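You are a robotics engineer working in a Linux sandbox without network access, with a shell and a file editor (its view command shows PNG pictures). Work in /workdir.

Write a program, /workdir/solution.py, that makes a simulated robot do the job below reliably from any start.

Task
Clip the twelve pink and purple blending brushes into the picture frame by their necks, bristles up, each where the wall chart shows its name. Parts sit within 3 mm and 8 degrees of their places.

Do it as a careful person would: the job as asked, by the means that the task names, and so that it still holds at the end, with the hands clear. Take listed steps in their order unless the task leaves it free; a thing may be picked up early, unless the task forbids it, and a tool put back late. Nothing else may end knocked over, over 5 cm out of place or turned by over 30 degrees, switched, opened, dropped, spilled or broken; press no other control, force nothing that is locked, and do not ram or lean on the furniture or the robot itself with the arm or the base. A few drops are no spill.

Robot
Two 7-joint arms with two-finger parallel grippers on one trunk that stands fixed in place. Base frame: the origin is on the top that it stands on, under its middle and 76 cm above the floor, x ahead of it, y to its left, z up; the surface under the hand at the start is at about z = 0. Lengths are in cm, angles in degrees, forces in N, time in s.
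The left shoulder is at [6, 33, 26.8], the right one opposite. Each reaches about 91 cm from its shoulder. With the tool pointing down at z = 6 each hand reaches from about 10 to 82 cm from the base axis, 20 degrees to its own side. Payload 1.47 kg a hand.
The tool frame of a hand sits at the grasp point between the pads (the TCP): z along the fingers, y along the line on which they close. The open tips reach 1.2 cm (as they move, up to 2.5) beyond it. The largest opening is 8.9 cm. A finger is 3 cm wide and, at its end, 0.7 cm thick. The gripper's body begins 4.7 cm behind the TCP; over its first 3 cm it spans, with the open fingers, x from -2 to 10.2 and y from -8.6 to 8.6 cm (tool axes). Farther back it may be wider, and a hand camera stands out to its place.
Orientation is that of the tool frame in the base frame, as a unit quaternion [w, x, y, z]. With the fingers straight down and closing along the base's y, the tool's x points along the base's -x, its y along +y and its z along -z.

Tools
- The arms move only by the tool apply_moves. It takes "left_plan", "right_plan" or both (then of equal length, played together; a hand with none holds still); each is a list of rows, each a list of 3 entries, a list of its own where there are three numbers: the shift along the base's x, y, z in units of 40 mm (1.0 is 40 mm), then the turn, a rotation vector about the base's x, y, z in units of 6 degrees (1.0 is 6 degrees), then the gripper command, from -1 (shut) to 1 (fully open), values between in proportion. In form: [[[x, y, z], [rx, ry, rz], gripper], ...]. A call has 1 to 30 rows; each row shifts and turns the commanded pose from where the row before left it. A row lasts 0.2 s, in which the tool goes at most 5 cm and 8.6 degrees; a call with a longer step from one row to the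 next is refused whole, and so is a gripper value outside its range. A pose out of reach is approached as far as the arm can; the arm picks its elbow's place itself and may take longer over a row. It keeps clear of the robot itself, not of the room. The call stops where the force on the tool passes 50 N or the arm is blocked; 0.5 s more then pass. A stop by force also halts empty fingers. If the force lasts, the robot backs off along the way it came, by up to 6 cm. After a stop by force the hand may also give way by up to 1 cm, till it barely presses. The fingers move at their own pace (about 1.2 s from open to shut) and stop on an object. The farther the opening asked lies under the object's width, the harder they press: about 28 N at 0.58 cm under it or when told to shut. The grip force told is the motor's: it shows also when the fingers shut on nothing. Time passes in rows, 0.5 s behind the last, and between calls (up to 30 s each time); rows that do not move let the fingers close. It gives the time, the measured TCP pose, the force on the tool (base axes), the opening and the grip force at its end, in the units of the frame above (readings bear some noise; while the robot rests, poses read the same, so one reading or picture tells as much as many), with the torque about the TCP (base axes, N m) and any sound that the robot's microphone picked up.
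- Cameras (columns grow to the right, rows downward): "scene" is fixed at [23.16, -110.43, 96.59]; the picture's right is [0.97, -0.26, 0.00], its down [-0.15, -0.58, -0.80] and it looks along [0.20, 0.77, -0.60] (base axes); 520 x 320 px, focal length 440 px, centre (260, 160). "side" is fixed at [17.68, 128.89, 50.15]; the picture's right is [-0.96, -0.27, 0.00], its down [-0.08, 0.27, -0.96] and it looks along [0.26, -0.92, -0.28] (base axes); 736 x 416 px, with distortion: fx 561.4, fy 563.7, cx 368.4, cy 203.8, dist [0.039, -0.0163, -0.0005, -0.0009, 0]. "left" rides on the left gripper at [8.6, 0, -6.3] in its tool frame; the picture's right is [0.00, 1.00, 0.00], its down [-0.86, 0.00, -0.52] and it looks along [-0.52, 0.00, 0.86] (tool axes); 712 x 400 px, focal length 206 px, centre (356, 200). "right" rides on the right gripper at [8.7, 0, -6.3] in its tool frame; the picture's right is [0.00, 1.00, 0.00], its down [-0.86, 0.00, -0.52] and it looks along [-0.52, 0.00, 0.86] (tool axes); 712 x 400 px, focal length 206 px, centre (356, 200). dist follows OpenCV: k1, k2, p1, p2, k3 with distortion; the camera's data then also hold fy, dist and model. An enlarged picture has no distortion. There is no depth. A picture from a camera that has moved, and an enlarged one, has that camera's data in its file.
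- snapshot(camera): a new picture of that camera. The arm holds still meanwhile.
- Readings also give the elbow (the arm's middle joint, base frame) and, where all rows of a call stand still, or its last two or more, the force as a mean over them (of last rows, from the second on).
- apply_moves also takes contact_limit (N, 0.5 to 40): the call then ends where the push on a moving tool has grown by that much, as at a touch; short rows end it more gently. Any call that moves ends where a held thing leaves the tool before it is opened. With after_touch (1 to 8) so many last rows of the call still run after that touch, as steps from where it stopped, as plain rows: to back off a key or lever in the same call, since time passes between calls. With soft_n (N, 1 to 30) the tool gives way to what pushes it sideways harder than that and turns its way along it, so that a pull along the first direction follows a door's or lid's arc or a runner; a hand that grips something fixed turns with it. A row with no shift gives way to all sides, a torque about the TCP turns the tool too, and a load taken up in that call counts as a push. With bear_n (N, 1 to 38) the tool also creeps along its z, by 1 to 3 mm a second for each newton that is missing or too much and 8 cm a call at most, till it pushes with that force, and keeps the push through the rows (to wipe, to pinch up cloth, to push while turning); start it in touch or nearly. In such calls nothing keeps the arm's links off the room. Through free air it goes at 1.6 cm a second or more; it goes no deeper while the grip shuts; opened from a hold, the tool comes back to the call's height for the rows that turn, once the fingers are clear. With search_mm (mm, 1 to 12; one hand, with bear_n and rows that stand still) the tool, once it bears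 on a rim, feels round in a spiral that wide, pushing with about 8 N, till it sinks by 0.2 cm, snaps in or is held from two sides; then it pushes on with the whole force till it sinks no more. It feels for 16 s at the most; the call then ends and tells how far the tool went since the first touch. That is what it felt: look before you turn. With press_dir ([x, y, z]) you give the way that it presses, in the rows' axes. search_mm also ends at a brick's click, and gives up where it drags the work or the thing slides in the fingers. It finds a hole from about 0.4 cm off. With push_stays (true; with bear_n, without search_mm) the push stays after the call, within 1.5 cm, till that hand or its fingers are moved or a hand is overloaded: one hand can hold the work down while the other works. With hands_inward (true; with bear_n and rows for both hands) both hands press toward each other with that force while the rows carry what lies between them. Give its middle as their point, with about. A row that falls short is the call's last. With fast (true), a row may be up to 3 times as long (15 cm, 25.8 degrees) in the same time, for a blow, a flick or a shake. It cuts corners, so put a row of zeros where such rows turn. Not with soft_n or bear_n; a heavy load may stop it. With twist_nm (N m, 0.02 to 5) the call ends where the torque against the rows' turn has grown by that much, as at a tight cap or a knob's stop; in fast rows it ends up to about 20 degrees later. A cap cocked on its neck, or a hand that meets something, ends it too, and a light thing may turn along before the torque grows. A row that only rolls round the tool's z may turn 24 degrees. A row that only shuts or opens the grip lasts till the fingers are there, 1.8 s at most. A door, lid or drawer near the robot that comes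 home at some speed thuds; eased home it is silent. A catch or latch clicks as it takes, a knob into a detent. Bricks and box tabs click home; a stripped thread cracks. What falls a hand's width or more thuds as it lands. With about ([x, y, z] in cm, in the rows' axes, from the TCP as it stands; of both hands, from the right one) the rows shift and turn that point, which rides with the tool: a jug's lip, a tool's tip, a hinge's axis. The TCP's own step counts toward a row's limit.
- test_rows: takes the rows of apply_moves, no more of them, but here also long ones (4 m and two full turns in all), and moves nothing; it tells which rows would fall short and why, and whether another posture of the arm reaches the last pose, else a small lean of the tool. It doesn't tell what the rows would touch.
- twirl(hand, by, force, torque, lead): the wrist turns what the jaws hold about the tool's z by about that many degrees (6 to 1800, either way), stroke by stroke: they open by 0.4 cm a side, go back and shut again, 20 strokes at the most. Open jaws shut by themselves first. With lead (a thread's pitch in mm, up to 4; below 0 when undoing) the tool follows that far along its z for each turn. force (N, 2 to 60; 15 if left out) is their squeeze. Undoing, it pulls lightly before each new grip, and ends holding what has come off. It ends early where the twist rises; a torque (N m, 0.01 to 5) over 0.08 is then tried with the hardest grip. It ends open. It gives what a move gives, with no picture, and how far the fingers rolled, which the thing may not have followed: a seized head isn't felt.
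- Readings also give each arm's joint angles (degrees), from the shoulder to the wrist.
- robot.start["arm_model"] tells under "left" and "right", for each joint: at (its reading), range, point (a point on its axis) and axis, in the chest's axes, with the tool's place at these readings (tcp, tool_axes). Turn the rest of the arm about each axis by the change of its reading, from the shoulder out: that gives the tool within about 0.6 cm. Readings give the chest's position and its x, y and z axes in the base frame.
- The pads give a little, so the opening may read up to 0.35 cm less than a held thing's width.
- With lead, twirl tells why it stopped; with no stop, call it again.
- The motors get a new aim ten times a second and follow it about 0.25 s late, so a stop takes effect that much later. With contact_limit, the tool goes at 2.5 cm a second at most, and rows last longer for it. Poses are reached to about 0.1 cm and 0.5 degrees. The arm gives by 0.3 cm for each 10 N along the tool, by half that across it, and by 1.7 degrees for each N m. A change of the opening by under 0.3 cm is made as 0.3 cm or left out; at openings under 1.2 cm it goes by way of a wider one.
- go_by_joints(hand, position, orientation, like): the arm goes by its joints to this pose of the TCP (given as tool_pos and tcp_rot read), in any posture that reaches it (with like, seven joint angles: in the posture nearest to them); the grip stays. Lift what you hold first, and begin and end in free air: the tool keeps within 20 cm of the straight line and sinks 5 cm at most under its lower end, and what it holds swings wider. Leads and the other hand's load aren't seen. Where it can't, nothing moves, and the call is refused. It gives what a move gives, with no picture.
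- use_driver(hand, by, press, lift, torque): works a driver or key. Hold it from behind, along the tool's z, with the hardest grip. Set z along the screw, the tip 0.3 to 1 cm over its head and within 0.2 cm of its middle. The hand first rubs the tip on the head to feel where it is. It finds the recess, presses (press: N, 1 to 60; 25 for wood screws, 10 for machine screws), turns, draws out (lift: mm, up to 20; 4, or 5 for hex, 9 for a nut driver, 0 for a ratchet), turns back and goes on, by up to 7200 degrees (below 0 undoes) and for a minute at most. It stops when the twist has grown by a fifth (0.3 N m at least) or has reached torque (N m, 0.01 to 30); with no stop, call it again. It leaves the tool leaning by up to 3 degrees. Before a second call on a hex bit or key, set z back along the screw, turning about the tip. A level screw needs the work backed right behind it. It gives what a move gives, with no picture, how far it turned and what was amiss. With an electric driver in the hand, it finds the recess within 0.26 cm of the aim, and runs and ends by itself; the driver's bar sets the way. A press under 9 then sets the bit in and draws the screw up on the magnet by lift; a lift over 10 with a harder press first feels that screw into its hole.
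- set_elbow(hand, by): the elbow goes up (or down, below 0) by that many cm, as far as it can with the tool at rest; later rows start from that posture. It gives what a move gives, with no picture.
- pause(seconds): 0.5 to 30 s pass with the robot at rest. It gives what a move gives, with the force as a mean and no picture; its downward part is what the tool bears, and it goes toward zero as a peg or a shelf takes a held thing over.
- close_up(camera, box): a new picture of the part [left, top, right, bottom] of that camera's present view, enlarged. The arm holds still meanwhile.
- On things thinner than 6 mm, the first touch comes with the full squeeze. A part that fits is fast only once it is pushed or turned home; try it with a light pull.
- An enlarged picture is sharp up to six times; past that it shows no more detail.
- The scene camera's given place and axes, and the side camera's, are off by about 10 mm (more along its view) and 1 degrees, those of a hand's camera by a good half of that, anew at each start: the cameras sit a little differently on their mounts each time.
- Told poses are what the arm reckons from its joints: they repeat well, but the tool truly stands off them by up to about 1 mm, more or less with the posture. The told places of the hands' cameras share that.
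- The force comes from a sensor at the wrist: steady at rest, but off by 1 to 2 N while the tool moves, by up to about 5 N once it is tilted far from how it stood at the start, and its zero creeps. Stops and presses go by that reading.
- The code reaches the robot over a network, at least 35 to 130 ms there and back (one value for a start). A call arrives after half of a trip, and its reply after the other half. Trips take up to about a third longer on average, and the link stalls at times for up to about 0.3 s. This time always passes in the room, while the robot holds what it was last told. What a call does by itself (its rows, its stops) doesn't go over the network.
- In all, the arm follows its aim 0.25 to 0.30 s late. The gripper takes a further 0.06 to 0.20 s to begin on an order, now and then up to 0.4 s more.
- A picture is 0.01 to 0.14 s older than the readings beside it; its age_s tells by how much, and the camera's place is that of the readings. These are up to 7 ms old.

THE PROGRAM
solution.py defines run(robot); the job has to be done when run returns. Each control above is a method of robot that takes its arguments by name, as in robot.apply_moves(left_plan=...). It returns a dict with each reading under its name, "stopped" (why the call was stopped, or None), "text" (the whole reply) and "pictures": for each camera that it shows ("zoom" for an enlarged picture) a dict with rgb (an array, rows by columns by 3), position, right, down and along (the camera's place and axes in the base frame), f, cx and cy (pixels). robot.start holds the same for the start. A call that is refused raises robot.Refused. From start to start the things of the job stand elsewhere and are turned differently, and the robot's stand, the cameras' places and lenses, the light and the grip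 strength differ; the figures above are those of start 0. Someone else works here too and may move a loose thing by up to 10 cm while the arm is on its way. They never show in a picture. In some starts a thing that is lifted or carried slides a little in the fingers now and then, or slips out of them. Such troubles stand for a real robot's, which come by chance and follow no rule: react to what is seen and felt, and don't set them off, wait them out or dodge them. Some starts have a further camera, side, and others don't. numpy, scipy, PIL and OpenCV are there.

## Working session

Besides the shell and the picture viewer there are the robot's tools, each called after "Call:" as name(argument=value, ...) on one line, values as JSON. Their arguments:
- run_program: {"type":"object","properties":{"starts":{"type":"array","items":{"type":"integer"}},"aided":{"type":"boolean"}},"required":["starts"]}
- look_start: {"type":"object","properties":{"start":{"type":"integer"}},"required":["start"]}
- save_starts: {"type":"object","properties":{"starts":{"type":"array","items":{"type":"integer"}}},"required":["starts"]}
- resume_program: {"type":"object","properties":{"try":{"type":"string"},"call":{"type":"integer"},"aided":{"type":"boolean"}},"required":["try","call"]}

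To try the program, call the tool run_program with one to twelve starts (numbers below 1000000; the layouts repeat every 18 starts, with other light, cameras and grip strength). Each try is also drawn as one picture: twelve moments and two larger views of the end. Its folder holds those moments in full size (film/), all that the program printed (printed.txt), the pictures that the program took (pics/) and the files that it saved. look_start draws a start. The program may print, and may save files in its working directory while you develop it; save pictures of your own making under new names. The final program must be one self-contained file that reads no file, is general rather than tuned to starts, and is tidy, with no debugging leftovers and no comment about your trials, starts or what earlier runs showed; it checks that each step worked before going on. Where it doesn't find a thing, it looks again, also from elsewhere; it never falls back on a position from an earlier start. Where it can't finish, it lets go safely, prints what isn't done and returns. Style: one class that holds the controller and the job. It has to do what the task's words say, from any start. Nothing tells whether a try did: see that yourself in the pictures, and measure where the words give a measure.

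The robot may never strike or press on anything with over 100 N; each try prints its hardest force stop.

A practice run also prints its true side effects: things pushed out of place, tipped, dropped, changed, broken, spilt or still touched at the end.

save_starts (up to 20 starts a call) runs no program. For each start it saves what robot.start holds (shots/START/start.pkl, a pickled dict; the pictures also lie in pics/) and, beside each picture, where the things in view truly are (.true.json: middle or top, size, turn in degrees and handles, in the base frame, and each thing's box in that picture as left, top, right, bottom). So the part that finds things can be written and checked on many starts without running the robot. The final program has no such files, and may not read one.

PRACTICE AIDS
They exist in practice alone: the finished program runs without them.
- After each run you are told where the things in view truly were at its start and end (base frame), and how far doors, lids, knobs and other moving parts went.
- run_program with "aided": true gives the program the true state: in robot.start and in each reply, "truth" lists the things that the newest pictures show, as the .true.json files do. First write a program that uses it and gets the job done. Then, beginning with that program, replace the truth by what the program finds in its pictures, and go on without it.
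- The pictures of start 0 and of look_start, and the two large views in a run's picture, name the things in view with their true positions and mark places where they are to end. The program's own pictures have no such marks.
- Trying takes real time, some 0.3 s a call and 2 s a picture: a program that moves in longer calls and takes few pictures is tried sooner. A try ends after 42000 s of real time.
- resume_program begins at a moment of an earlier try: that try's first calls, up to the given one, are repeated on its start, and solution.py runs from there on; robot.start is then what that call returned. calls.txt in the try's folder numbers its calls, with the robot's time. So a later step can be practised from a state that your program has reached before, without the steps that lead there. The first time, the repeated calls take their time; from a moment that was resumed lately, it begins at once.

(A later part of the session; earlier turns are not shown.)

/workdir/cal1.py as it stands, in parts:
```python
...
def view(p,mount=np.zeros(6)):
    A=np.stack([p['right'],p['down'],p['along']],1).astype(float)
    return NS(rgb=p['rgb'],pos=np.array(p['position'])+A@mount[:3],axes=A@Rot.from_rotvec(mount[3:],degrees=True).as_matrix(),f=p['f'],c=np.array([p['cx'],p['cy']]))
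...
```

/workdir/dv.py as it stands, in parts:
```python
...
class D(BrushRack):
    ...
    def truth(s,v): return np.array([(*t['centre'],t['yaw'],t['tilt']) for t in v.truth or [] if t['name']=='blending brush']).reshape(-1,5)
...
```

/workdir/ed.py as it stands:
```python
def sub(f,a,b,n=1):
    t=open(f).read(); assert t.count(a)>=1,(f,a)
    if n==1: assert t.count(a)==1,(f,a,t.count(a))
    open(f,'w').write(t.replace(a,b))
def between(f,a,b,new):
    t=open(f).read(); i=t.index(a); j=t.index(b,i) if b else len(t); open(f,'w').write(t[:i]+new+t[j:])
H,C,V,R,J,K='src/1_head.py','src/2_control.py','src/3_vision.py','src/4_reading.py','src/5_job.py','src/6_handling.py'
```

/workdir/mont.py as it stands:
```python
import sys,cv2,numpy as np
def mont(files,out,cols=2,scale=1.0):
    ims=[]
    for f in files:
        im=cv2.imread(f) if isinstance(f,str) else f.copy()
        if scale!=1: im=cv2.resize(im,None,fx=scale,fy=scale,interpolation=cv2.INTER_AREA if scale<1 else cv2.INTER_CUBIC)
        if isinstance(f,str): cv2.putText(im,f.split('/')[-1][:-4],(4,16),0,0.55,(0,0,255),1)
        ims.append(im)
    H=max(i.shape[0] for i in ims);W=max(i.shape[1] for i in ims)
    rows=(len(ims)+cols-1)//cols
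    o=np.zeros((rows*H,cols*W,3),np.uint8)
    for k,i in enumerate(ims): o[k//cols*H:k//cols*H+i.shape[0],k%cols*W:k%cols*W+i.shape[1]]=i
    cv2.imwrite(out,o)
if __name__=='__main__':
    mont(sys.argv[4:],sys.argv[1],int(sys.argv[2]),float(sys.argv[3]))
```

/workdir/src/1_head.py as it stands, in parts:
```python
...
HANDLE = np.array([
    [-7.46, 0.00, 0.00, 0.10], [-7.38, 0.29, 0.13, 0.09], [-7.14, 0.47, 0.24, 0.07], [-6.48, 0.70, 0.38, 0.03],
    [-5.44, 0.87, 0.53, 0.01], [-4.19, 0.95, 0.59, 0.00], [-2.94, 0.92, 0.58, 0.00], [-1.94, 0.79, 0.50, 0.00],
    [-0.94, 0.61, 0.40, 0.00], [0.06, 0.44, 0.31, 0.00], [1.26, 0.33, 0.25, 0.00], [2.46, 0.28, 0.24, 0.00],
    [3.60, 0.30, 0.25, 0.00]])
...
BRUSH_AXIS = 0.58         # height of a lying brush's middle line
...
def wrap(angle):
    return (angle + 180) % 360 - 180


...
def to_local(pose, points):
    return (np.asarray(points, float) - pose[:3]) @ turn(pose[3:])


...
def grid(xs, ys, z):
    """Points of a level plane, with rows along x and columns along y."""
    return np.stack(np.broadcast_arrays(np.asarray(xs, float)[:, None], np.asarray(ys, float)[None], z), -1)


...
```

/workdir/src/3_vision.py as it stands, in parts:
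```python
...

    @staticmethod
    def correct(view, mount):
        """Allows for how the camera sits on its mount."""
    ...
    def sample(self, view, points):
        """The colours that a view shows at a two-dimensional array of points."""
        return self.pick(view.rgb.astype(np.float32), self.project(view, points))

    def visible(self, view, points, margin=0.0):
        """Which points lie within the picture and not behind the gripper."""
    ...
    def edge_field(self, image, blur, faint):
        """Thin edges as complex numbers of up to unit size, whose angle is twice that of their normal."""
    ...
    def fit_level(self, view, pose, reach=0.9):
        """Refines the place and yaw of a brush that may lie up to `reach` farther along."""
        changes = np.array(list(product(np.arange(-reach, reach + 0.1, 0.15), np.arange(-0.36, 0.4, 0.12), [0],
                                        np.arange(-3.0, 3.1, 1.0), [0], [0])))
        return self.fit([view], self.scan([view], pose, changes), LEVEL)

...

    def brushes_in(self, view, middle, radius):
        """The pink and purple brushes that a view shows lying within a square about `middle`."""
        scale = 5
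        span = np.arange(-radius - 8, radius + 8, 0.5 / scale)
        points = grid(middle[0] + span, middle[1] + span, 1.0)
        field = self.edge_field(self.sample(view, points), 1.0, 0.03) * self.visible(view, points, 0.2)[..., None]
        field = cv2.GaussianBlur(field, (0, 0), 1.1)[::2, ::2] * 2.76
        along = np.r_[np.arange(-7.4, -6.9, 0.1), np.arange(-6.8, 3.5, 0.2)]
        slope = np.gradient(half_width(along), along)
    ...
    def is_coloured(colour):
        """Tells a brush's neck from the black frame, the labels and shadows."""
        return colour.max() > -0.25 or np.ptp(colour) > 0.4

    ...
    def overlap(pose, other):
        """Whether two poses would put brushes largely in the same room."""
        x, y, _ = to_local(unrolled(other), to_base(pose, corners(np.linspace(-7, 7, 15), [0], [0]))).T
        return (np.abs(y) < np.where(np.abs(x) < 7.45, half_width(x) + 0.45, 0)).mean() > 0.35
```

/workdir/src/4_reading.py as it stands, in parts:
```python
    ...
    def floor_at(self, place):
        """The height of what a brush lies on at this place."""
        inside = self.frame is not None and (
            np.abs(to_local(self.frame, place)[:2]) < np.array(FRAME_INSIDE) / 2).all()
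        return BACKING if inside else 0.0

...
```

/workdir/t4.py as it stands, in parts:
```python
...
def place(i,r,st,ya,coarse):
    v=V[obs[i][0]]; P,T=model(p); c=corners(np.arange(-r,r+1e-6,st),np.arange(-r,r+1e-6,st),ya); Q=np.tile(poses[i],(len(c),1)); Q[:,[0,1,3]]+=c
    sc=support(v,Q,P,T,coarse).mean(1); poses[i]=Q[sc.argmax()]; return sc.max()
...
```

```bash
cd /workdir && cat src/6_handling.py
```

```text
    # ---------------------------------------------------------------- taking and laying down

    def obstacles(self, brush):
        """Points of the other brushes, the frame and the clips near a brush."""
        span = np.arange(-10, 10, 0.15)
        x, y, _ = to_local(self.frame, brush.pose[:3])
        frame = grid(x + span, y + span, 0.0).reshape(-1, 3)
        frame[:, 2] = rim_height(frame)
        for clip in self.clips:
            frame[(np.abs(frame[:, :2] - clip[:2] + [0, 0.1]) < [0.4, 1.0]).all(1), 2] = 1.0
        frame = frame[(np.abs(frame[:, :2]) < np.array(FRAME_INSIDE) / 2 + RIM_WIDTH).all(1)]
        others = [other for other in self.brushes + list(self.clipped.values())
                  if other is not brush and np.linalg.norm(other.pose[:2] - brush.pose[:2]) < 18]
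        return np.vstack([to_base(self.frame, frame)] + [to_base(other.pose, SURFACE) for other in others])

    def fingers_at(self, brush, grasp, obstacles):
        """For a grasp: the tool's pose, the opening, and the least room that this leaves beside a finger."""
        along, yaw, pitch = grasp
        middle = np.r_[to_base(brush.pose, [along, 0, 0]), brush.pose[3:5], 0]
        depth = np.clip(middle[2] - self.floor_at(middle[:3]), BRUSH_AXIS, 1.0) - TIP_HEIGHT
        corner = turn([yaw, pitch, 0]) @ [1.5 * np.sign(pitch), 0, -FINGER_TIP]
        tool = compose(middle, np.r_[[0, 0, -depth] - corner, yaw, pitch, 0])

        def beside(points):
            x, y, z = to_local(tool, points).T
            near = (np.abs(x) < 1.65) & (z > -FINGER_TIP)
            return y[near], np.where(z[near] + FINGER_TIP > 1.3, 1.4, FINGER_THICKNESS)

        own, _ = beside(to_base(brush.pose, SURFACE))
        y, thickness = beside(obstacles)
        gaps = np.array([np.min((-y - thickness)[y <= 0], initial=9) + own.min(),
                         np.min((y - thickness)[y > 0], initial=9) - own.max()])
        low, high = np.array([own.min(), own.max()]) + np.clip(gaps / 2, 0.08, 0.45) * [-1, 1]
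        return compose(tool, np.array([0, (low + high) / 2, 0, 0, 0, 0])), high - low, gaps.min() / 2

    def choose_grasp(self, hand, brush, grasps):
        """The handiest grasp that is in reach and has not failed on a brush as it lies."""
        obstacles, options = self.obstacles(brush), []
        for grasp in grasps:
            tool, _, room = self.fingers_at(brush, grasp, obstacles)
            along, yaw, pitch = grasp
            cost = 0.1 * abs(along - GRIP) if grasp in CLIPPING_GRASPS else (
                1 + 0.05 * abs(along) + 0.02 * abs(pitch) + 0.1 * (yaw == 0))
            cost += 2 * max(0.3 - room, 0) + 10 * (room < 0.1) + 20 * brush.failed.count(grasp)
            options.append((cost, grasp, tool))
        for _, grasp, tool in sorted(options, key=lambda option: option[0]):
            if self.reaches(hand, *self.route(hand, backed(tool, *VIEWING), CRUISE), tool):
                return grasp
        raise RuntimeError('the brush is out of reach')

    def take(self, hand, brush, grasps):
        """Takes hold of a brush as it lies, after a close look at it."""
        grasp = self.choose_grasp(hand, brush, grasps)
        brush.failed.append(grasp)
        tool, self.grip[hand], _ = self.fingers_at(brush, grasp, self.obstacles(brush))
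        require(self.travel(hand, backed(tool, *VIEWING)), 'the hand did not get above the brush')
        view = self.close_up(hand, around(brush.pose, width=4))
        pose, quality = self.fit_level(view, brush.pose)
        require(quality > 0.25, 'the brush is no longer where it was')
        brush.pose = pose
        for other in self.brushes:
            if other is not brush and np.linalg.norm(other.pose[:2] - pose[:2]) < 6:
                refined, quality = self.fit([view], other.pose, 0.15 * LEVEL)
                other.pose = refined if quality > 0.35 else other.pose
        tool, opening, _ = self.fingers_at(brush, grasp, self.obstacles(brush))
        if abs(opening - self.grip[hand]) > 0.3:
            self.set_grip(hand, opening)
        self.move(hand, backed(tool, 4.5), backed(tool, 1.6))
        self.move(hand, tool, stride=0.2, contact_limit=3)
        if self.pose(hand)[2] > tool[2] + 0.3 or not 0.3 < self.set_grip(hand, 0) < 2.8:
            self.set_grip(hand, opening)
            self.move(hand, backed(tool, 4.5))
            raise RuntimeError('the fingers did not get the brush')
        self.brushes = [other for other in self.brushes if other is not brush]
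        self.note_hold(hand, brush, grasp)

    def note_hold(self, hand, brush, grasp):
        """Notes how a brush sits in the fingers, which have drawn it into line with them."""
        brush.hand, brush.grasp, brush.held = hand, grasp, compose(invert(self.pose(hand)), brush.pose)
        brush.held[[1, 3]] = 0, grasp[1]
        self.carried = brush

    def let_go(self, hand):
        """Opens just wide enough to free the carried brush, and backs off."""
        brush, self.carried = self.carried, None
        brush.failed = []
        self.brushes.append(brush)
        self.set_grip(hand, max(self.now[hand + '_opening'] + 0.7, 1.8))
        self.move(hand, backed(self.pose(hand), 3.5), backed(self.pose(hand), *VIEWING), stride=2.0)

    def free_spots(self, hand, side):
        """Poses for a brush on the bare table within this hand's easy reach, the nearest first.

        With a side other than 0, only those on that side of the frame's middle.
        """
        spots = corners(np.arange(12, 66, 2), np.arange(-56, 57, 2), np.arange(-90, 91, 30))
        along = np.linspace(-6.5, 6.5, 7) * np.exp(1j * np.radians(spots[:, 2:]))
        axes = np.stack([spots[:, :1] + along.real, spots[:, 1:2] + along.imag, 0 * along.real], -1)
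        in_frame = to_local(self.frame, axes)[..., :2]
        room = np.minimum(self.pick(self.free, (axes - TABLE[0, 0])[..., 1::-1] / CELL),
                          (np.abs(in_frame) - np.array(FRAME_INSIDE) / 2).max(-1) - RIM_WIDTH)
        for other in self.brushes:
            x, y, _ = np.moveaxis(to_local(unrolled(other.pose), axes), -1, 0)
            room = np.minimum(room, np.hypot(np.maximum(np.abs(x) - 6.5, 0), y) - 1.2)
        grasps = spots[:, :1] + 1j * spots[:, 1:2] + np.exp(1j * np.radians(spots[:, 2:])) * [GRIP, self.carried.grasp[0]]
        reach = np.abs(grasps - complex(*self.shoulder(hand)))
        cost = (np.linalg.norm(spots[:, :2] - self.carried.pose[:2], axis=1) + 0.05 * np.abs(spots[:, 2])
                + 15 * np.maximum(3.2 - room.min(1), 0))
        good = (room.min(1) > 2.2) & ((reach > 21) & (reach < 60)).all(1) & (side * (in_frame[:, 3, 1] - 3 * side) >= 0)
        chosen = []
        for x, y, yaw in spots[good][cost[good].argsort()]:
            if all(np.hypot(x - other[0], y - other[1]) > 4 for other in chosen):
                chosen.append(np.array([x, y, 0, yaw, 0, 0]))
        return chosen[:8]

    def tool_over(self, spot):
        """The tool's pose that sets the carried brush down on a spot, as flat and upright as the hand can lean."""
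        held = self.carried.held
        tool = compose(spot + [0, 0, 0, 0, 0, held[5] * (abs(held[5]) > 60)], invert(held))
        tool[4:] = np.clip(tool[4:], [-25, -20], [55, 20])
        tips = corners([-1.5, 1.5], [-1.7, 1.7], [-FINGER_TIP])
        return raised(tool, tool[2] - to_base(tool, np.r_[to_base(held, SURFACE), tips])[:, 2].min())

    def lay_down(self, hand, side=0):
        """Lays the carried brush on a free spot of the table."""
        require(self.rise(hand, CARRY), 'the brush could not be lifted')
        for direct, spot in product((True, False), self.free_spots(hand, side)):
            tool = self.tool_over(spot)
            above = raised(tool, tool[2] + 3)
            if direct and not self.reaches(hand, *self.route(hand, above, CARRY), tool):
                continue
            self.make_room(hand, spot)
            if self.travel(hand, above, CARRY):
                self.move(hand, raised(tool, tool[2] - 0.3), stride=0.3, contact_limit=2.5)
                if self.pose(hand)[2] < tool[2] + 1.2:
                    return self.let_go(hand)
        raise RuntimeError('there is no room to lay the brush down')

    def turn_over(self, giver):
        """Turns the carried brush over by passing it to the other hand, with the two hands facing each other."""
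        taker, brush = OTHER[giver], self.carried
        along, yaw, _ = brush.grasp
        grasp = (along + 4.7 if along <= -3 else min(GRIP, along - 4.5), yaw, 0)
        upright = {hand: np.array([MEETING[0], 16 * SIDE[hand], MEETING[1], 180, 0, 0]) for hand in SIDE}
        level = {hand: upright[hand] + [0, -6 * SIDE[hand], 0, 0, 0, 90 * SIDE[hand]] for hand in SIDE}
        require(self.rise(giver, CARRY), 'the brush could not be lifted')
        self.release_frame(taker)
        self.grip[taker] = 4.5
        for hand in (taker, giver):
            self.make_room(hand, upright[hand] + [0, 14 * SIDE[hand], 0, 0, 0, 0])
            require(self.travel(hand, upright[hand]), 'the hands did not get to each other')
        try:
            require(self.move(giver, level[giver], backed(level[giver], -8)), 'the brush could not be held out')
            tool = backed(np.r_[to_base(brush.pose, [grasp[0], 0, 0]), level[taker][3:]], FINGER_TIP - 0.8)
            require(self.move(taker, backed(tool, 8), backed(tool, 3)) and self.move(taker, tool, contact_limit=4)
                    and self.set_grip(taker, 0) > 0.3, 'the other hand did not get the brush')
            self.note_hold(taker, brush, grasp)
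        finally:
            holder = brush.hand
            self.set_grip(OTHER[holder], 4.5)
            for hand in (OTHER[holder], holder):
                self.move(hand, backed(self.pose(hand), 6), upright[hand])

    # ---------------------------------------------------------------- holding the frame

    def hold_frame(self, hand, index):
        """Presses the rim down on this hand's side, in line with a clip, so that clipping won't shove the frame."""
        if self.holder == (hand, index // 6) and self.now[hand + '_force'][2] > 0.6 * HOLD_DOWN:
            return
        self.find_frame(hand)
        side = SIDE[hand]
        spot = compose(self.frame, np.array([self.clips[index][0], side * (FRAME_INSIDE[1] / 2 + 2.2),
                                             RIM - BACKING + FINGER_TIP, -90 * side, min(-12 * side, 0), 0]))
        self.grip[hand] = 0.0
        require(self.travel(hand, raised(spot, spot[2] + 1.5)), 'the hand did not get above the rim')
        self.holder = (hand, index // 6)
        self.move(hand, raised(spot, spot[2] - 1.2), stride=0.2, contact_limit=3)
        require(abs(self.pose(hand)[2] - spot[2]) < 0.9, 'the rim was not felt')
        self.call('apply_moves', **{hand + '_plan': [self.row(hand)] * 4}, bear_n=HOLD_DOWN, push_stays=True,
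                  press_dir=[0, 0, -1])
        require(self.now[hand + '_force'][2] > 0.6 * HOLD_DOWN, 'the frame is not held')

    def release_frame(self, hand):
        if self.holder and self.holder[0] == hand:
            self.holder = None
            self.rise(hand, CRUISE)

    # ---------------------------------------------------------------- clipping

    def neck_error(self, index, pose):
        """How far a brush at this pose is from sitting in a clip: along, across, in height and in yaw."""
        clip = compose(self.frame, self.clips[index])
        neck = to_local(clip, to_base(pose, [NECK, 0, 0])) - [0, SEAT, BRUSH_AXIS]
        return np.r_[neck, wrap(pose[3] - clip[3])]

    def is_seated(self, index, pose, slack):
        along, across, _, yaw = self.neck_error(index, pose)
        return np.hypot(along, across) < slack and abs(yaw) < 15 * slack

    def at_clip(self, index, pose):
        """Whether a brush at this pose has its neck under a clip's tongue, so that it must not be lifted."""
        along, across, height, yaw = self.neck_error(index, pose)
        return abs(along) < 1.2 and -1.35 < across < 0.6 and height < 0.4 and abs(yaw) < 25 and abs(pose[5]) < 30

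    def tool_for_neck(self, index, across):
        """The tool's pose that has the carried brush's neck lowest at this place across a clip.

        Near the rim the brush is tilted, so that it and the fingertips just clear the slope.
        """
        brush, clip = self.carried, self.clips[index]
        outside = self.now[brush.hand + '_opening'] / 2 + FINGER_THICKNESS + 0.05
        tips = to_local(brush.held, corners([-1.5, 1.5], [-outside, -1, 1, outside], [-FINGER_TIP - 0.05]))
        points = np.r_[SURFACE[SURFACE[:, 2] < 0.3][::3], tips] - [NECK, 0, 0]
        neck, tilts = to_base(clip, [0, across, 0]), corners([0, -2, -4], np.arange(0, 5), np.arange(0, -21, -2))
        angles = tilts + [0.7 * clip[3], 0, 0]
        placed = points @ turn(angles).transpose(0, 2, 1) + neck
        heights = (rim_height(placed) - placed[..., 2]).max(1) + 0.04
        best = (heights + np.abs(tilts) @ [0.02, 0.02, 0.004]).argmin()
        pose = compose(np.r_[neck[:2], heights[best], angles[best]], np.array([-NECK, 0, 0, 0, 0, 0]))
        return compose(compose(self.frame, pose), invert(brush.held))

    def sight(self, hand, index, brush):
        """Measures a brush and its clip in one picture, and takes the frame to have shifted with the clip."""
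        view = self.close_up(hand, around(brush.pose, width=4))
        expected = compose(self.frame, self.clips[index])
        clip, share = self.clip_near(view, expected, 1.2)
        if share < 0.24:
            self.release_frame(OTHER[hand])
            raise RuntimeError('the clip is not where it was')
        self.frame[:2] += clip[:2] - expected[:2]
        pose, quality = self.fit([view], brush.pose, LEVEL)
        if quality < 0.4:
            other, better = self.fit_level(view, brush.pose, 4.5)
            pose, quality = (other, better) if better > quality + 0.05 else (pose, quality)
        require(quality > 0.2, 'the brush does not sit as it should')
        along = to_local(pose, brush.pose[:3])[0]
        if brush is self.carried:
            # The fingers hide much of the handle, so a small shift along it is more likely an error of the fit.
            pose = compose(pose, np.array([along * (abs(along) < 0.5), 0, 0, 0, 0, 0]))
            brush.held = compose(invert(self.pose(hand)), pose)
        brush.pose = pose
        require(abs(along) < 0.9, 'the brush has shifted along its length')

    def feel_neck(self, hand, index):
        """Touches the top of the tongue with the neck, which tells how far the brush has tipped in the fingers."""
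        brush, tool = self.carried, self.tool_for_neck(index, 0.25)
        height = tool[2] + ON_TONGUE
        self.move(hand, raised(tool, height + 1.8))
        self.move(hand, raised(tool, height - 0.5), stride=0.15, contact_limit=2.5)
        tip = np.degrees((self.pose(hand)[2] - height) / (NECK - brush.grasp[0]))
        require(-4 < tip < 11, 'the brush has tipped too far in the fingers')
        brush.held = compose(brush.held, about(np.array([brush.grasp[0], 0, 0]), [0, tip, 0]))

    def bring_to_clip(self, hand, index):
        """Carries the brush to its clip and sets it down before the mouth."""
        require(self.rise(hand, CARRY), 'the brush could not be lifted')
        hover = self.tool_for_neck(index, MOUTH) + [0, -0.7, 3, 0, 0, 0]
        require(self.travel(hand, hover, CARRY), 'the hand did not get above the clip')
        self.sight(hand, index, self.carried)
        self.feel_neck(hand, index)
        here, mouth = self.pose(hand), self.tool_for_neck(index, MOUTH)
        clear = max(here[2], mouth[2]) + 0.8
        self.move(hand, raised(here, clear), raised(mouth, clear), stride=1.0)
        self.move(hand, mouth, stride=0.2, contact_limit=2.5)
        require(self.pose(hand)[2] < mouth[2] + 0.25, 'something is in the way before the clip')

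    def seat(self, hand, index):
        """Slides the neck of the carried brush under the tongue until it is seen to sit in its place, and lets go."""
        brush = self.carried
        try:
            self.sight(hand, index, brush)
            for _ in range(5):
                across = SEAT + self.neck_error(index, brush.pose)[1]
                stops = [stop for stop in (MOUTH, -1.2, -0.8, -0.4) if stop > across - 0.2] + [SEAT + 0.03]
                path = [self.tool_for_neck(index, stop) for stop in stops]
                moved = self.move(hand, *path, stride=0.15, contact_limit=12)
                self.sight(hand, index, brush)
                if not moved or self.is_seated(index, brush.pose, 0.14):
                    break
        finally:
            if self.carried:
                self.let_go(hand)

    def inspect(self, hand, index, brush):
        """Looks at a brush that has been let go. It counts as clipped only if it sits in its place."""
        self.clipped.pop(index, None)
        if not any(brush is other for other in self.brushes):
            self.brushes.append(brush)
        brush.pose = np.r_[brush.pose[:2], BACKING + BRUSH_AXIS, brush.pose[3], 0, 0]
        self.sight(hand, index, brush)
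        require(self.is_seated(index, brush.pose, 0.26), 'the brush does not sit in its place')
        self.brushes = [other for other in self.brushes if other is not brush]
        self.clipped[index] = brush

    # ---------------------------------------------------------------- the job

    def hand_at(self, place):
        """The hand on whose side of the frame's middle a place is."""
        return 'left' if to_local(self.frame, place[:3])[1] > 0 else 'right'

    def advance(self, index):
        """Clips a brush in if it lies handy for that, or else lays it so that it does."""
        brush = self.find(index)
        y = self.clips[index][1]
        side = np.sign(y) * (abs(y) > 6.5)       # an outer clip leaves only one hand room to hold the frame
        hand, at_clip = self.hand_at(brush.pose), self.at_clip(index, brush.pose)
        direct = SIDE[hand] != -side
        if direct:
            self.hold_frame(OTHER[hand], index)
        self.take(hand, brush, CLIPPING_GRASPS if at_clip else GRASPS)
        if not (direct and brush.grasp in CLIPPING_GRASPS):
            return self.lay_down(hand, side)
        if not at_clip:
            self.bring_to_clip(hand, index)
        self.seat(hand, index)
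        self.inspect(hand, index, brush)

    def fill(self, index):
        """Works at one clip until its brush sits in it, or too many attempts have gone by."""
        for _ in range(10):
            try:
                if self.carried:
                    self.lay_down(self.carried.hand)
                self.advance(index)
            except (RuntimeError, self.robot.Refused) as trouble:
                print(f'Clip {index + 1}: {trouble}.')
            if index in self.clipped:
                return

    def run(self):
        self.prepare()
        rows, hand = [list(range(6)), list(range(6, 12))], 'left'
        while any(rows):
            def hand_for(row):
                brush = self.named(row[0])
                return self.hand_at(brush.pose) if brush else None
            row = max((row for row in rows if row), key=lambda row: hand_for(row) == hand)
            hand, index = hand_for(row), row.pop(0)
            self.fill(index)
        for hand in SIDE:
            self.park(hand)
```

```bash
cd /workdir && cat src/dev_tail.py; echo ------; cat src/trace.txt; echo; echo ------; cat tmp/full.py; echo ------; cat tmp/drop.py; echo -----; cat dv.py; ls runs | tail -30; df -h /workdir | tail -1; free -m
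```

```text
import pickle, time, traceback, sys, os
np.set_printoptions(suppress=True, precision=2, linewidth=220)
T0 = time.time(); cv2.setNumThreads(1)
LOG = open('log.txt', 'w')
def log(*a):
    print(*a, file=LOG, flush=True)

class Dev(BrushRack):
    def __init__(s, robot):
        super().__init__(robot); s.views = []; s.true = None; s.n = 0
    def call(s, name, **kw):
        s.n += 1
        r = super().call(name, **kw) if not s.carried else s.call2(name, kw)
        if r.get('truth') is not None: s.true = r['truth']
        if r['stopped'] and ('as much as was asked' not in str(r['stopped']) or kw.get('contact_limit', 0) > 5): log('   STOP', s.now['clock'], name, str(r['stopped'])[:260])
        if name == 'go_by_joints': log('   BY JOINTS', kw['hand'], np.round(kw['position'], 1), np.round(s.now[kw['hand'] + '_joint angles']))
        for k in r:
            if 'sound' in k and r[k]: log('   SOUND', s.now['clock'], r[k])
        return r
    def call2(s, name, kw):
        try: return super().call(name, **kw)
        except RuntimeError:
            log('   SLIP', s.now['clock'], s.now['stopped'], s.pose('left'), s.pose('right')); raise
    def view_of(s, hand, picture):
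        v = super().view_of(hand, picture)
        f = sys._getframe(2); v.tag = f.f_code.co_name + '<' + f.f_back.f_code.co_name
        v.hand = hand; v.truth = s.true; v.clock = s.now['clock']; v.k = len(s.views); v.joints = s.now[hand + '_joint angles']
        v.carried = None if s.carried is None else {k: np.copy(x) for k, x in vars(s.carried).items() if isinstance(x, np.ndarray)}
        v.frame = np.copy(s.frame)
        s.views.append(v)
        if len(s.views) > 12: s.views[-12].edges = None
        if s.free is not None:
            for o in s.views[:-12]:
                if o.rgb.ndim == 3: o.rgb = cv2.imencode('.png', o.rgb)[1]
        return v
    def reaches(s, hand, *poses):
        t = s.robot.test_rows(**{hand + '_plan': s.rows(hand, poses, 25, 45)})['text']
        if 'fall short' in t and sys._getframe(1).f_code.co_name != 'choose_grasp': log('   SHORT', sys._getframe(1).f_code.co_name, hand, s.pose(hand).round(), poses[-1].round(), t[:200].replace('\n', ' '))
        return 'fall short' not in t
    def move(s, hand, *poses, **o):
        r = super().move(hand, *poses, **o)
        if not r and not s.now['stopped']: log('   MISS', sys._getframe(1).f_code.co_name, hand, poses[-1].round(1), s.pose(hand).round(1), np.round(s.now[hand + '_joint angles']), s.now['text'][:150].replace('\n', ' '))
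        return r
    def tb(s):
        return np.array([(*t['centre'], t['yaw'], t['tilt']) for t in s.true or [] if t['name'] == 'blending brush']).reshape(-1, 5)
    def dump(s):
        out = []
        for v in s.views:
            d = dict(vars(v)); d['edges'] = None; d['rgb'] = cv2.imencode('.png', v.rgb)[1] if v.rgb.ndim == 3 else v.rgb; out.append(d)
        plain = lambda L: [vars(b) for b in L]
        pickle.dump(dict(views=out, mount=s.mount, names=s.names, frame=s.frame, clips=s.clips, free=s.free,
                         brushes=plain(s.brushes)), open('dev.pkl', 'wb'))

    def sight(s, hand, index, brush):
        f0 = s.frame.copy()
        super().sight(hand, index, brush)
        log('      sight', s.neck_error(index, brush.pose), 'frame+', (s.frame - f0)[:2], 'held', brush.held, 'op', s.now[hand + '_opening'], 'F', s.now[hand + '_force'], 'Fh', s.now[OTHER[hand] + '_force'], 'q', np.round(s.q, 2))
        s.err(brush.pose)
    def clip_near(s, *a):
        r = super().clip_near(*a); s.q = [r[1], 0]; return r
    def advance(s, index):
        if getattr(s, 'troubles', 0) >= getattr(s, 'patience', 4): raise KeyError('too many troubles')
        try: super().advance(index)
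        except RuntimeError as e:
            s.troubles = getattr(s, 'troubles', 0) + 1; log(f"  {s.now['clock']:.0f}s v{len(s.views)-1} TROUBLE {e}"); raise
    def fit(s, *a):
        r = super().fit(*a); s.q = [getattr(s, 'q', [0])[0], r[1]]; return r
    def feel_neck(s, hand, index):
        h = s.carried.held.copy()
        try: super().feel_neck(hand, index)
        finally:
            if s.carried: log('      tip', (s.carried.held - h)[4].round(2), 'F', s.now[hand + '_force'], 'tool', s.pose(hand), 'q', np.round(s.now[hand + '_joint angles']))
    def err(s, pose, tag=''):
        t = s.tb()
        if len(t):
            c = to_base(pose, [0, 0, 0.62]); k = np.linalg.norm(t[:, :3] - c, axis=1).argmin()
            log('         true', tag, t[k], 'seen-true', np.r_[c - t[k, :3], wrap(pose[3] - t[k, 3])])
    def take(s, hand, brush, g):
        super().take(hand, brush, g); log(f"   {s.now['clock']:.0f}s v{len(s.views)-1} take", hand, brush.pose, brush.grasp, 'op', s.now[hand + '_opening'], 'q', np.round(s.q[1], 2)); s.err(brush.pose, 'take')

def traced(name):
    f = getattr(BrushRack, name)
    def g(s, *a, **k):
        def short(x):
            if isinstance(x, SimpleNamespace): return f'v{x.k}' if hasattr(x, 'k') else 'B' + str(getattr(x, 'pose', ''))
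            if isinstance(x, (list, tuple)): return '[' + ','.join(short(y) for y in x[:7]) + ']'
            if isinstance(x, np.ndarray) and x.size > 20: return 'A'
            if isinstance(x, (float, np.floating)): return f'{x:.2f}'
            return str(x)
        s.depth = getattr(s, 'depth', 0) + 1
        try: r = getattr(super(Dev, s), name)(*a, **k)
        except Exception as e:
            log(' ' * s.depth + f"{s.now['clock']:.0f}s v{len(s.views) - 1} {name} FAILED {e}"); raise
        finally: s.depth -= 1
        log(' ' * s.depth + f"{s.now['clock']:.0f}s [{time.time() - T0:.0f}] v{len(s.views) - 1} {name}({', '.join(short(x) for x in a)}) -> {short(r)}")
        return r
    setattr(Dev, name, g)
for n in TRACE: traced(n)

def run(robot):
    d = Dev(robot); t = time.time()
    try:
        d.run()
    except Exception:
        traceback.print_exc(file=sys.stdout); log(traceback.format_exc())
    finally:
        log('mount', d.mount, 'frame', d.frame)
        if d.clips: log('clips', np.array([compose(d.frame, c) for c in d.clips])[:, [0, 1, 3]].ravel())
        for b in d.brushes: log('loose', b.pose, round(b.quality, 2), None if b.reading is None else (int(b.reading.argmax()), np.sort(b.reading)[-2:]))
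        print('real', round(time.time() - t), 'clock', d.now['clock'], 'views', len(d.views), 'calls', d.n)
        d.dump()
------
lay_down turn_over
------
Dev.patience = 99
def _fill(self, index):
    bad = 0
    for _ in range(8):
        try:
            if self.carried: self.lay_down(self.carried.hand)
            self.advance(index)
        except (RuntimeError, self.robot.Refused) as trouble:
            print(f'Clip {index + 1}: {trouble}.'); bad += 1
            if 'slipped' in str(trouble):
                b = self.last_seen[index]; log('   DROP AT', b.pose)
                hand = b.hand; p = b.pose.copy()
                for dx, dy, h in ((0, 0, 28), (0, 7, 22), (0, -7, 22)):
                    v = self.look_at(hand, p[:2] + [dx, dy], h)
                    if v:
                        v.tag = 'drop'; self.close_up(hand, corners(p[0] + np.array([-13, 13]), p[1] + np.array([-13, 13]), [1])).tag = 'dropzoom'
                self.err(p, 'dropped')
            if bad >= 3 or 'not found' in str(trouble): break
        if index in self.clipped: break
    log(f"{self.now['clock']:.0f}s [{time.time() - T0:.0f}] v{len(self.views) - 1} FILL {index} {index in self.clipped} frame", self.frame)
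Dev.fill = _fill
------
def _true_near(s, p):
    t = s.tb(); return t[np.linalg.norm(t[:, :2] - p[:2], axis=1).argmin()]
def _views(s, p, tag):
    hand = s.nearer_hand(p); ks = []
    for a in (0, 120, 240):
        v = s.look_at(hand, p[:2] + turn([a, 0, 0])[:2, 0] * 8, 25)
        if v:
            v.tag = tag + 'wide'; z = s.close_up(hand, corners(p[0] + np.array([-14, 14]), p[1] + np.array([-14, 14]), [1])); z.tag = tag + 'zoom'; z.place = p.copy(); ks.append(z.k)
    return ks
def _run(s):
    rng = np.random.default_rng(int(s.now['left_tool_pos'][0] * 100 + s.robot.start['pictures']['scene']['position'][0] * 1000))
    s.prepare()
    first = int(rng.choice([6, 10]))
    try:
        b = s.find(first); hand = s.hand_at(b.pose)
        s.take(hand, b, [g for g in GRASPS if g[2] == 0 and g[0] == 1.0])
        for rep in range(2):
            s.turn_over(b.hand); log('turned', s.now['clock'], b.hand, b.held, s.now[b.hand + '_opening'])
            s.close_up(b.hand, around(b.pose)).tag = 'held'
            s.lay_down(b.hand); ks = _views(s, b.pose, 'turned'); t = _true_near(s, b.pose); log('laid', b.pose, t, ks)
            if rep == 0:
                b.pose = np.r_[t[:2], 1.05, t[3], -7, 180]
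                s.take(b.hand, b, [g for g in GRASPS if g[2] == 0 and g[0] == 1.0])
    except (RuntimeError, s.robot.Refused) as e:
        log('FAILED', e, traceback.format_exc()[-400:])
        if s.carried: s.lay_down(s.carried.hand)
    s.dump()
    order = [0, 10, 2, 11, 3, 1, 9, 7][:7]
    for i in order:
        try:
            b = s.named(i)
            if b is None or i == first: continue
            hand = s.hand_at(b.pose); s.make_room(hand, b.pose)
            s.take(hand, b, GRASPS); s.rise(hand, CARRY)
            kind = rng.integers(4); side = SIDE[hand]
            loose = [o.pose for o in s.brushes if s.hand_at(o.pose) == hand and o.pose[0] > 25]
            if kind == 0 and loose: aim = loose[rng.integers(len(loose))][:2] + rng.normal(0, 1.5, 2)
            elif kind == 1: aim = s.frame[:2] + [rng.uniform(-10, 8), side * rng.uniform(-4, 10)]
            else: aim = s.frame[:2] + [rng.uniform(-12, 6), side * rng.uniform(12, 20)]
            tool = compose(np.r_[aim, 0, rng.uniform(-30, 30), 0, 0], invert(b.held)); tool[2] = CARRY
            s.make_room(hand, aim); s.travel(hand, tool + [0, 5 * side, 0, 0, 0, 0], CARRY)
            s.carried = None; s.grip[hand] = s.now[hand + '_opening'] + 1.2
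            s.move(hand, tool - [0, 5 * side, 0, 0, 0, 0], stride=2.5)
            ks = _views(s, aim, 'drop'); log('DROP', i, kind, aim, ks, b.colour)
            s.views[ks[0]].index = i; s.views[ks[0]].colour = b.colour; s.views[ks[0]].others = [o.pose for o in s.brushes]
        except (RuntimeError, s.robot.Refused) as e:
            log('FAILED', e)
            if s.carried: s.let_go(s.carried.hand)
        s.dump()
Dev.run = _run
-----
import pickle,sys,time,glob,os,numpy as np,cv2
sys.path.insert(0,'/workdir')
from mont import mont
np.set_printoptions(suppress=True,precision=2,linewidth=200)
exec(compile(''.join(open(f).read() for f in sorted(glob.glob('/workdir/src/[1-9]_*.py'))),'src','exec'))
class D(BrushRack):
    def __init__(s,run):
        super().__init__(SimpleNamespace(start={}))
        P=pickle.load(open(f'/workdir/runs/{run}/dev.pkl','rb')); s.run_name=run
        s.mount,s.frame,s.clips,s.free=P['mount'],P['frame'],P['clips'],P['free']
        s.names=P.get('names') or [c['name'] for c in P['cells']]; s.brushes=[SimpleNamespace(**c) for c in P['brushes']]; s.V=P['views']
    def v(s,k):
        v=SimpleNamespace(**s.V[k]); v.rgb=cv2.imdecode(v.rgb,1); return v
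    def tagged(s,t): return [s.v(k) for k,v in enumerate(s.V) if t in v['tag']]
    def truth(s,v): return np.array([(*t['centre'],t['yaw'],t['tilt']) for t in v.truth or [] if t['name']=='blending brush']).reshape(-1,5)
    def draw(s,v,poses=(),txt=''):
        im=np.ascontiguousarray(v.rgb[...,::-1])
        for p in poses:
            for a in s.project(v,to_base(p,s.outline(v,p)[0])): cv2.circle(im,tuple((a*16).astype(int)),10,(0,255,0),-1,shift=4)
        cv2.putText(im,f'{v.k} {v.tag[:24]} {txt}',(4,18),0,0.6,(0,0,255),2); return im
if __name__=='__main__':
    s=D(sys.argv[1]); ims=[]
    for a in sys.argv[4:]:
        if a[0].isdigit():
            r=[int(x) for x in a.split('-')]; ims+=[s.draw(s.v(k)) for k in range(r[0],min(r[-1]+1,len(s.V)))]
        else: ims+=[s.draw(v) for v in s.tagged(a)]
    mont(ims,'/workdir/tmp/m.png',int(sys.argv[2]),float(sys.argv[3]))
009_start11
009_start8
010_start0
011_start0
012_start18
012_start19
012_start29
013_start36
014_start20
014_start23
014_start37
014_start47
015_start20
016_start20
017_start38
018_start38
018_start39
019_start20
019_start54
019_start55
019_start56
019_start57
019_start58
019_start59
019_start65
020_start72
020_start73
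020_start75
020_start77
020_start83
/dev/vda        252G  3.2G   78G   4% /
               total        used        free      shared  buff/cache   available
Mem:            3984         297        3765          13          91        3686
Swap:              0           0           0
```

View /workdir/start0/pics/000_scene.png

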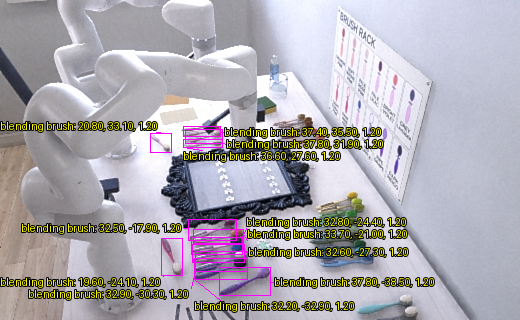

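```bash
cd /workdir && cat > t13.py <<'E'
from dv import *
def cases():
    for run in ('020_start72','020_start73','020_start75'):
        s=D(run)
        for k,v in enumerate(s.V):
            if 'index' in v:
                ks=[j for j in range(k,min(k+6,len(s.V))) if s.V[j]['tag']=='dropzoom' and np.allclose(s.V[j]['place'],v['place'])]
                yield s,ks
def truths(s,ks):
    T=[]
    for k in ks:
        for t in s.truth(s.v(k-1)).tolist()+s.truth(s.v(k)).tolist():
            if not any(np.linalg.norm(np.array(t[:3])-u[:3])<0.3 for u in T): T.append(np.array(t))
    return np.array(T)
if __name__=='__main__':
    prev=None
    for s,ks in cases():
        v=s.v(ks[0]); T=truths(s,ks)
        new=[t for t in T if not any(np.linalg.norm(t[:2]-o[:2])<0.5 for o in v.others) and np.linalg.norm(t[:2]-v.place[:2])<20]
        print(s.run_name,ks,v.index,v.place.round(1),v.rgb.shape,round(v.f),[list(t.round(1)) for t in new])
    print(v.truth[0])
E
python t13.py | sed 's/np.float64//g'
```

```text
020_start72 [55, 57, 59] 0 [41.4 10.6] (400, 712, 3) 260 [[(39.4), (12.8), (2.6), (-11.0), (20.0)]]
020_start72 [62, 64, 66] 2 [37.8 38.3] (400, 712, 3) 320 [[(36.1), (44.9), (0.6), (27.0), (173.0)], [(37.0), (38.4), (1.2), (-11.0), (0.0)]]
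020_start72 [69, 71, 73] 11 [ 50.5 -15.8] (400, 712, 3) 277 [[(48.9), (-18.2), (1.2), (-18.0), (0.0)]]
020_start72 [76, 78, 80] 3 [42.3  5. ] (400, 712, 3) 253 [[(39.4), (12.8), (2.6), (-11.0), (20.0)], [(38.1), (4.2), (2.0), (25.0), (96.0)]]
020_start72 [83, 85, 87] 1 [44.8 19.4] (400, 712, 3) 286 [[(39.4), (12.8), (2.6), (-11.0), (20.0)], [(44.2), (22.7), (1.9), (-19.0), (11.0)], [(38.1), (4.2), (2.0), (25.0), (96.0)]]
020_start72 [90, 92, 94] 9 [50.5  2.4] (400, 712, 3) 254 [[(39.4), (12.8), (2.6), (-11.0), (20.0)], [(38.1), (4.3), (2.0), (25.0), (96.0)], [(46.0), (7.8), (1.9), (49.0), (97.0)]]
020_start73 [55, 57, 59] 0 [47.9 20.8] (400, 712, 3) 287 [[(46.1), (25.5), (2.2), (-1.0), (23.0)]]
020_start73 [62, 64, 66] 10 [ 34.4 -15.2] (400, 712, 3) 272 [[(33.6), (-9.8), (1.2), (6.0), (3.0)], [(35.2), (-12.4), (1.2), (-1.0), (0.0)]]
020_start73 [69, 71, 73] 2 [43.7 30.4] (400, 712, 3) 332 [[(46.1), (25.5), (2.1), (0.0), (22.0)], [(41.2), (33.7), (1.2), (1.0), (0.0)], [(54.3), (37.0), (1.2), (-13.0), (0.0)]]
020_start73 [76, 78, 80] 11 [46.2 -2.7] (400, 712, 3) 261 [[(33.6), (-9.8), (1.2), (6.0), (3.0)], [(35.2), (-12.4), (1.2), (-1.0), (0.0)], [(43.4), (-6.5), (1.2), (-11.0), (62.0)]]
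020_start73 [84, 86, 88] 1 [49.9 14.8] (400, 712, 3) 272 [[(46.1), (25.5), (2.1), (0.0), (22.0)], [(47.4), (15.3), (2.1), (-31.0), (0.0)]]
020_start73 [91, 93, 95] 9 [37.  -4.8] (400, 712, 3) 260 [[(33.6), (-9.9), (1.2), (6.0), (0.0)], [(38.9), (-8.1), (1.9), (-1.0), (174.0)], [(35.2), (-12.4), (1.2), (-1.0), (0.0)], [(43.4), (-6.5), (1.2), (-11.0), (62.0)]]
020_start75 [39, 41, 43] 0 [43.3  8.6] (400, 712, 3) 257 [[(41.7), (10.7), (2.7), (32.0), (6.0)]]
020_start75 [46, 48, 50] 10 [35.6 -0.9] (400, 712, 3) 253 [[(41.7), (10.7), (2.7), (32.0), (6.0)], [(35.9), (-3.3), (2.2), (-38.0), (83.0)]]
020_start75 [53, 55, 57] 2 [36.8 22. ] (400, 712, 3) 288 [[(41.7), (10.7), (2.7), (32.0), (6.0)], [(35.1), (31.4), (1.0), (29.0), (90.0)]]
020_start75 [60, 62, 64] 11 [44.3  2. ] (400, 712, 3) 252 [[(41.7), (10.7), (2.7), (32.0), (6.0)], [(35.9), (-3.3), (2.2), (-38.0), (83.0)], [(43.5), (2.6), (1.8), (33.0), (172.0)]]
020_start75 [67, 69, 71] 3 [50.  -6.6] (400, 712, 3) 254 [[(41.7), (10.7), (2.7), (32.0), (6.0)], [(48.7), (-15.6), (1.2), (19.0), (0.0)], [(35.9), (-3.3), (2.2), (-38.0), (83.0)], [(43.5), (2.6), (1.8), (33.0), (172.0)]]
020_start75 [74, 76, 78] 1 [48.6 27.4] (400, 712, 3) 325 [[(41.7), (10.7), (2.7), (32.0), (6.0)], [(45.9), (29.4), (1.2), (-9.0), (0.0)], [(35.0), (31.5), (1.0), (30.0), (90.0)]]
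{'name': 'blending brush', 'centre': [41.7, 10.7, 2.7], 'size': [14.9, 2.4, 2.4], 'yaw': 32.0, 'tilt': 6, 'foot_top_z': [0.8, 4.6]}
```

```bash
cd /workdir && cp -r src src_v2 && python - <<'E'
from ed import *
between(V,"    def brushes_in(self, view, middle, radius):","    @staticmethod\n    def is_coloured",'''    def handles_in(self, view, middle, radius, widths):
        """Level poses at which a view shows the outline of a coloured handle near `middle`, the clearest first.

        widths gives the handle's half width at each of its sections.
        """
        scale = 5
        span = np.arange(-radius - 8, radius + 8, 0.5 / scale)
        points = grid(middle[0] + span, middle[1] + span, 1.0)
        field = self.edge_field(self.sample(view, points), 1.0, 0.03) * self.visible(view, points, 0.2)[..., None]
        field = cv2.GaussianBlur(field, (0, 0), 1.1)[::2, ::2] * 2.76
        along = np.r_[np.arange(-7.4, -6.9, 0.1), np.arange(-6.8, 3.5, 0.2)]
        width = np.interp(along, HANDLE[:, 0], widths)
        slope = np.gradient(width, along)
        edge, normals = np.r_[width + 1j * along, -width + 1j * along], np.r_[1 - 1j * slope, -1 - 1j * slope]
        weights = np.where(edge.imag > -0.5, 1.5, 1.0)
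        best, heading = np.zeros(field.shape[:2], np.float32), np.zeros(field.shape[:2])
        for yaw in range(0, 360, 3):
            spin = np.exp(-1j * np.radians(yaw))
            cells = np.round(edge * spin * scale) + 8 * scale * (1 + 1j)
            kernel = np.zeros((16 * scale + 1,) * 2, np.complex64)
            np.add.at(kernel, (cells.imag.astype(int), cells.real.astype(int)),
                      (normals * spin / np.abs(normals)) ** 2 * weights / weights.sum())
            score = sum(cv2.filter2D(field[..., k], -1, part, borderType=cv2.BORDER_CONSTANT)
                        for k, part in enumerate((kernel.real, kernel.imag)))
            heading[score > best] = yaw
            best = np.maximum(best, score)
        peaks = np.argwhere((best == cv2.dilate(best, np.ones((5, 5), np.uint8))) & (best > 0.3))
        poses = []
        for i, j in sorted(peaks, key=lambda peak: -best[tuple(peak)])[:120]:
            place = points[2 * i, 2 * j]
            pose = np.r_[self.on_ray(view, place, self.floor_at(place) + BRUSH_AXIS), heading[i, j], 0, 0]
            if np.abs(pose[:2] - middle[:2]).max() < radius and self.is_coloured(self.colour(view, pose)):
                poses.append(pose)
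        return poses

    @staticmethod
    def on_ray(view, point, height):
        """The point at this height that a view shows in the same place as `point`."""
        return view.position + (point - view.position) * (view.position[2] - height) / (view.position - point)[2]

    def distinct(self, brushes):
        """Of brushes that can't both be there, keeps the one that is seen better."""
        brushes = sorted(brushes, key=lambda brush: -brush.quality)
        return [b for k, b in enumerate(brushes) if not any(self.overlap(b.pose, a.pose) for a in brushes[:k])]

    def brushes_in(self, view, middle, radius):
        """The pink and purple brushes that a view shows lying flat within a square about `middle`."""
        found = []
        for pose in self.handles_in(view, middle, radius, HANDLE[:, 1]):
            if not any(brush.quality > 0.5 and self.overlap(pose, brush.pose) for brush in found):
                pose, quality = self.fit_level(view, pose)
                colour = self.colour(view, pose)
                if quality > 0.3 and self.is_coloured(colour):
                    found.append(SimpleNamespace(pose=pose, quality=quality, colour=colour, reading=None, failed=[]))
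        return self.distinct(found)

''')
E
cat > t14.py <<'E'
from t13 import *
for s,ks in cases():
    v=s.v(ks[0]); T=truths(s,ks)
    new=[t for t in T if not any(np.linalg.norm(t[:2]-o[:2])<0.5 for o in v.others) and np.abs(t[:2]-v.place[:2]).max()<11]
    out={i:[] for i in range(len(new))}; t0=time.time(); n=[]
    for k in ks:
        v=s.v(k)
        for w in (HANDLE[:,1],(HANDLE[:,1]+HANDLE[:,2])/2,HANDLE[:,2]):
            P=s.handles_in(v,v.place,12,w); n.append(len(P))
            for i,t in enumerate(new):
                r=[j for j,p in enumerate(P) if abs(wrap(p[3]-t[3]))<12 and (np.abs(to_local(p,s.on_ray(v,t[:3]-[0,0,0.4],p[2]))[:2])<[2.0,0.9]).all()]
                out[i].append(r[0] if r else '-')
    print(s.run_name[4:],ks[0],n,round(time.time()-t0,1))
    for i,t in enumerate(new): print('     ',t,*out[i])
E
python t14.py
```

```text
start72 55 [13, 9, 15, 28, 24, 14, 15, 15, 12] 8.2
      [ 39.4  12.8   2.6 -11.   20. ] 0 0 0 0 0 0 0 0 0
start72 62 [18, 17, 21, 28, 26, 28, 22, 24, 36] 7.3
      [ 36.1  44.9   0.6  27.  173. ] 4 6 10 2 3 5 3 4 9
      [ 37.   38.4   1.2 -11.    0. ] 1 1 0 0 0 0 0 0 0
start72 69 [25, 21, 20, 19, 27, 29, 19, 13, 14] 6.1
      [ 48.9 -18.2   1.2 -18.    0. ] 1 1 3 2 5 5 1 1 1
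start72 76 [20, 20, 19, 22, 21, 26, 18, 21, 15] 8.9
      [ 39.4  12.8   2.6 -11.   20. ] 0 0 0 0 1 1 0 2 2
      [38.1  4.2  2.  25.  96. ] 15 - 4 1 0 0 2 0 0
start72 83 [24, 17, 19, 25, 24, 19, 24, 23, 19] 7.8
      [ 39.4  12.8   2.6 -11.   20. ] 1 1 0 0 1 2 0 0 0
      [ 44.2  22.7   1.9 -19.   11. ] 0 0 4 1 0 1 1 1 6
start72 90 [18, 23, 27, 25, 18, 16, 22, 18, 12] 7.6
      [46.   7.8  1.9 49.  97. ] 0 0 0 1 0 0 0 0 0
start73 55 [17, 12, 16, 10, 9, 8, 8, 6, 8] 7.1
      [46.1 25.5  2.2 -1.  23. ] 0 1 2 0 0 0 0 1 0
start73 62 [52, 48, 58, 49, 44, 56, 40, 43, 42] 7.3
      [33.6 -9.8  1.2  6.   3. ] 0 7 14 0 7 6 2 4 9
      [ 35.2 -12.4   1.2  -1.    0. ] 9 6 13 5 4 3 5 8 0
start73 69 [23, 34, 31, 23, 28, 27, 24, 23, 25] 7.7
      [46.1 25.5  2.1  0.  22. ] 1 1 0 2 2 0 0 1 0
      [41.2 33.7  1.2  1.   0. ] 2 3 4 1 0 3 1 0 2
      [ 54.3  37.    1.2 -13.    0. ] 0 0 3 22 - - 4 10 13
start73 76 [23, 27, 21, 19, 25, 20, 24, 22, 20] 8.4
      [ 35.2 -12.4   1.2  -1.    0. ] 0 1 4 3 5 4 2 4 4
      [ 43.4  -6.5   1.2 -11.   62. ] 4 3 1 5 6 2 0 0 0
start73 84 [17, 18, 19, 16, 16, 15, 12, 18, 17] 6.7
      [46.1 25.5  2.1  0.  22. ] 1 0 2 1 3 1 - - -
      [ 47.4  15.3   2.1 -31.    0. ] 0 1 0 0 1 3 0 0 0
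start73 91 [41, 44, 54, 38, 36, 38, 45, 46, 44] 8.5
      [33.6 -9.9  1.2  6.   0. ] 0 4 4 13 12 17 0 2 3
      [ 38.9  -8.1   1.9  -1.  174. ] 2 1 6 7 11 24 3 7 23
      [ 35.2 -12.4   1.2  -1.    0. ] 1 3 8 4 3 5 2 0 0
      [ 43.4  -6.5   1.2 -11.   62. ] 3 0 0 11 1 1 15 9 18
start75 39 [12, 10, 10, 9, 10, 12, 15, 12, 8] 8.7
      [41.7 10.7  2.7 32.   6. ] 0 0 0 0 0 0 0 0 0
start75 46 [34, 22, 23, 30, 27, 23, 14, 18, 10] 7.8
      [ 35.9  -3.3   2.2 -38.   83. ] 7 3 3 1 2 0 1 0 0
start75 53 [24, 18, 23, 12, 18, 14, 15, 13, 14] 6.6
      [35.1 31.4  1.  29.  90. ] 1 0 0 1 2 1 1 0 2
start75 60 [36, 26, 32, 33, 20, 27, 20, 22, 24] 7.5
      [41.7 10.7  2.7 32.   6. ] 8 1 9 1 0 3 1 4 5
      [ 35.9  -3.3   2.2 -38.   83. ] - 19 - - - - 2 2 0
      [ 43.5   2.6   1.8  33.  172. ] 0 0 8 0 1 0 0 1 3
start75 67 [23, 19, 23, 22, 22, 24, 16, 21, 24] 6.9
      [ 48.7 -15.6   1.2  19.    0. ] 1 6 5 3 4 4 0 1 1
      [ 43.5   2.6   1.8  33.  172. ] 7 7 4 0 3 2 1 0 0
start75 74 [16, 14, 13, 21, 15, 24, 9, 10, 8] 7.0
      [45.9 29.4  1.2 -9.   0. ] 0 0 0 0 0 0 0 0 0
```

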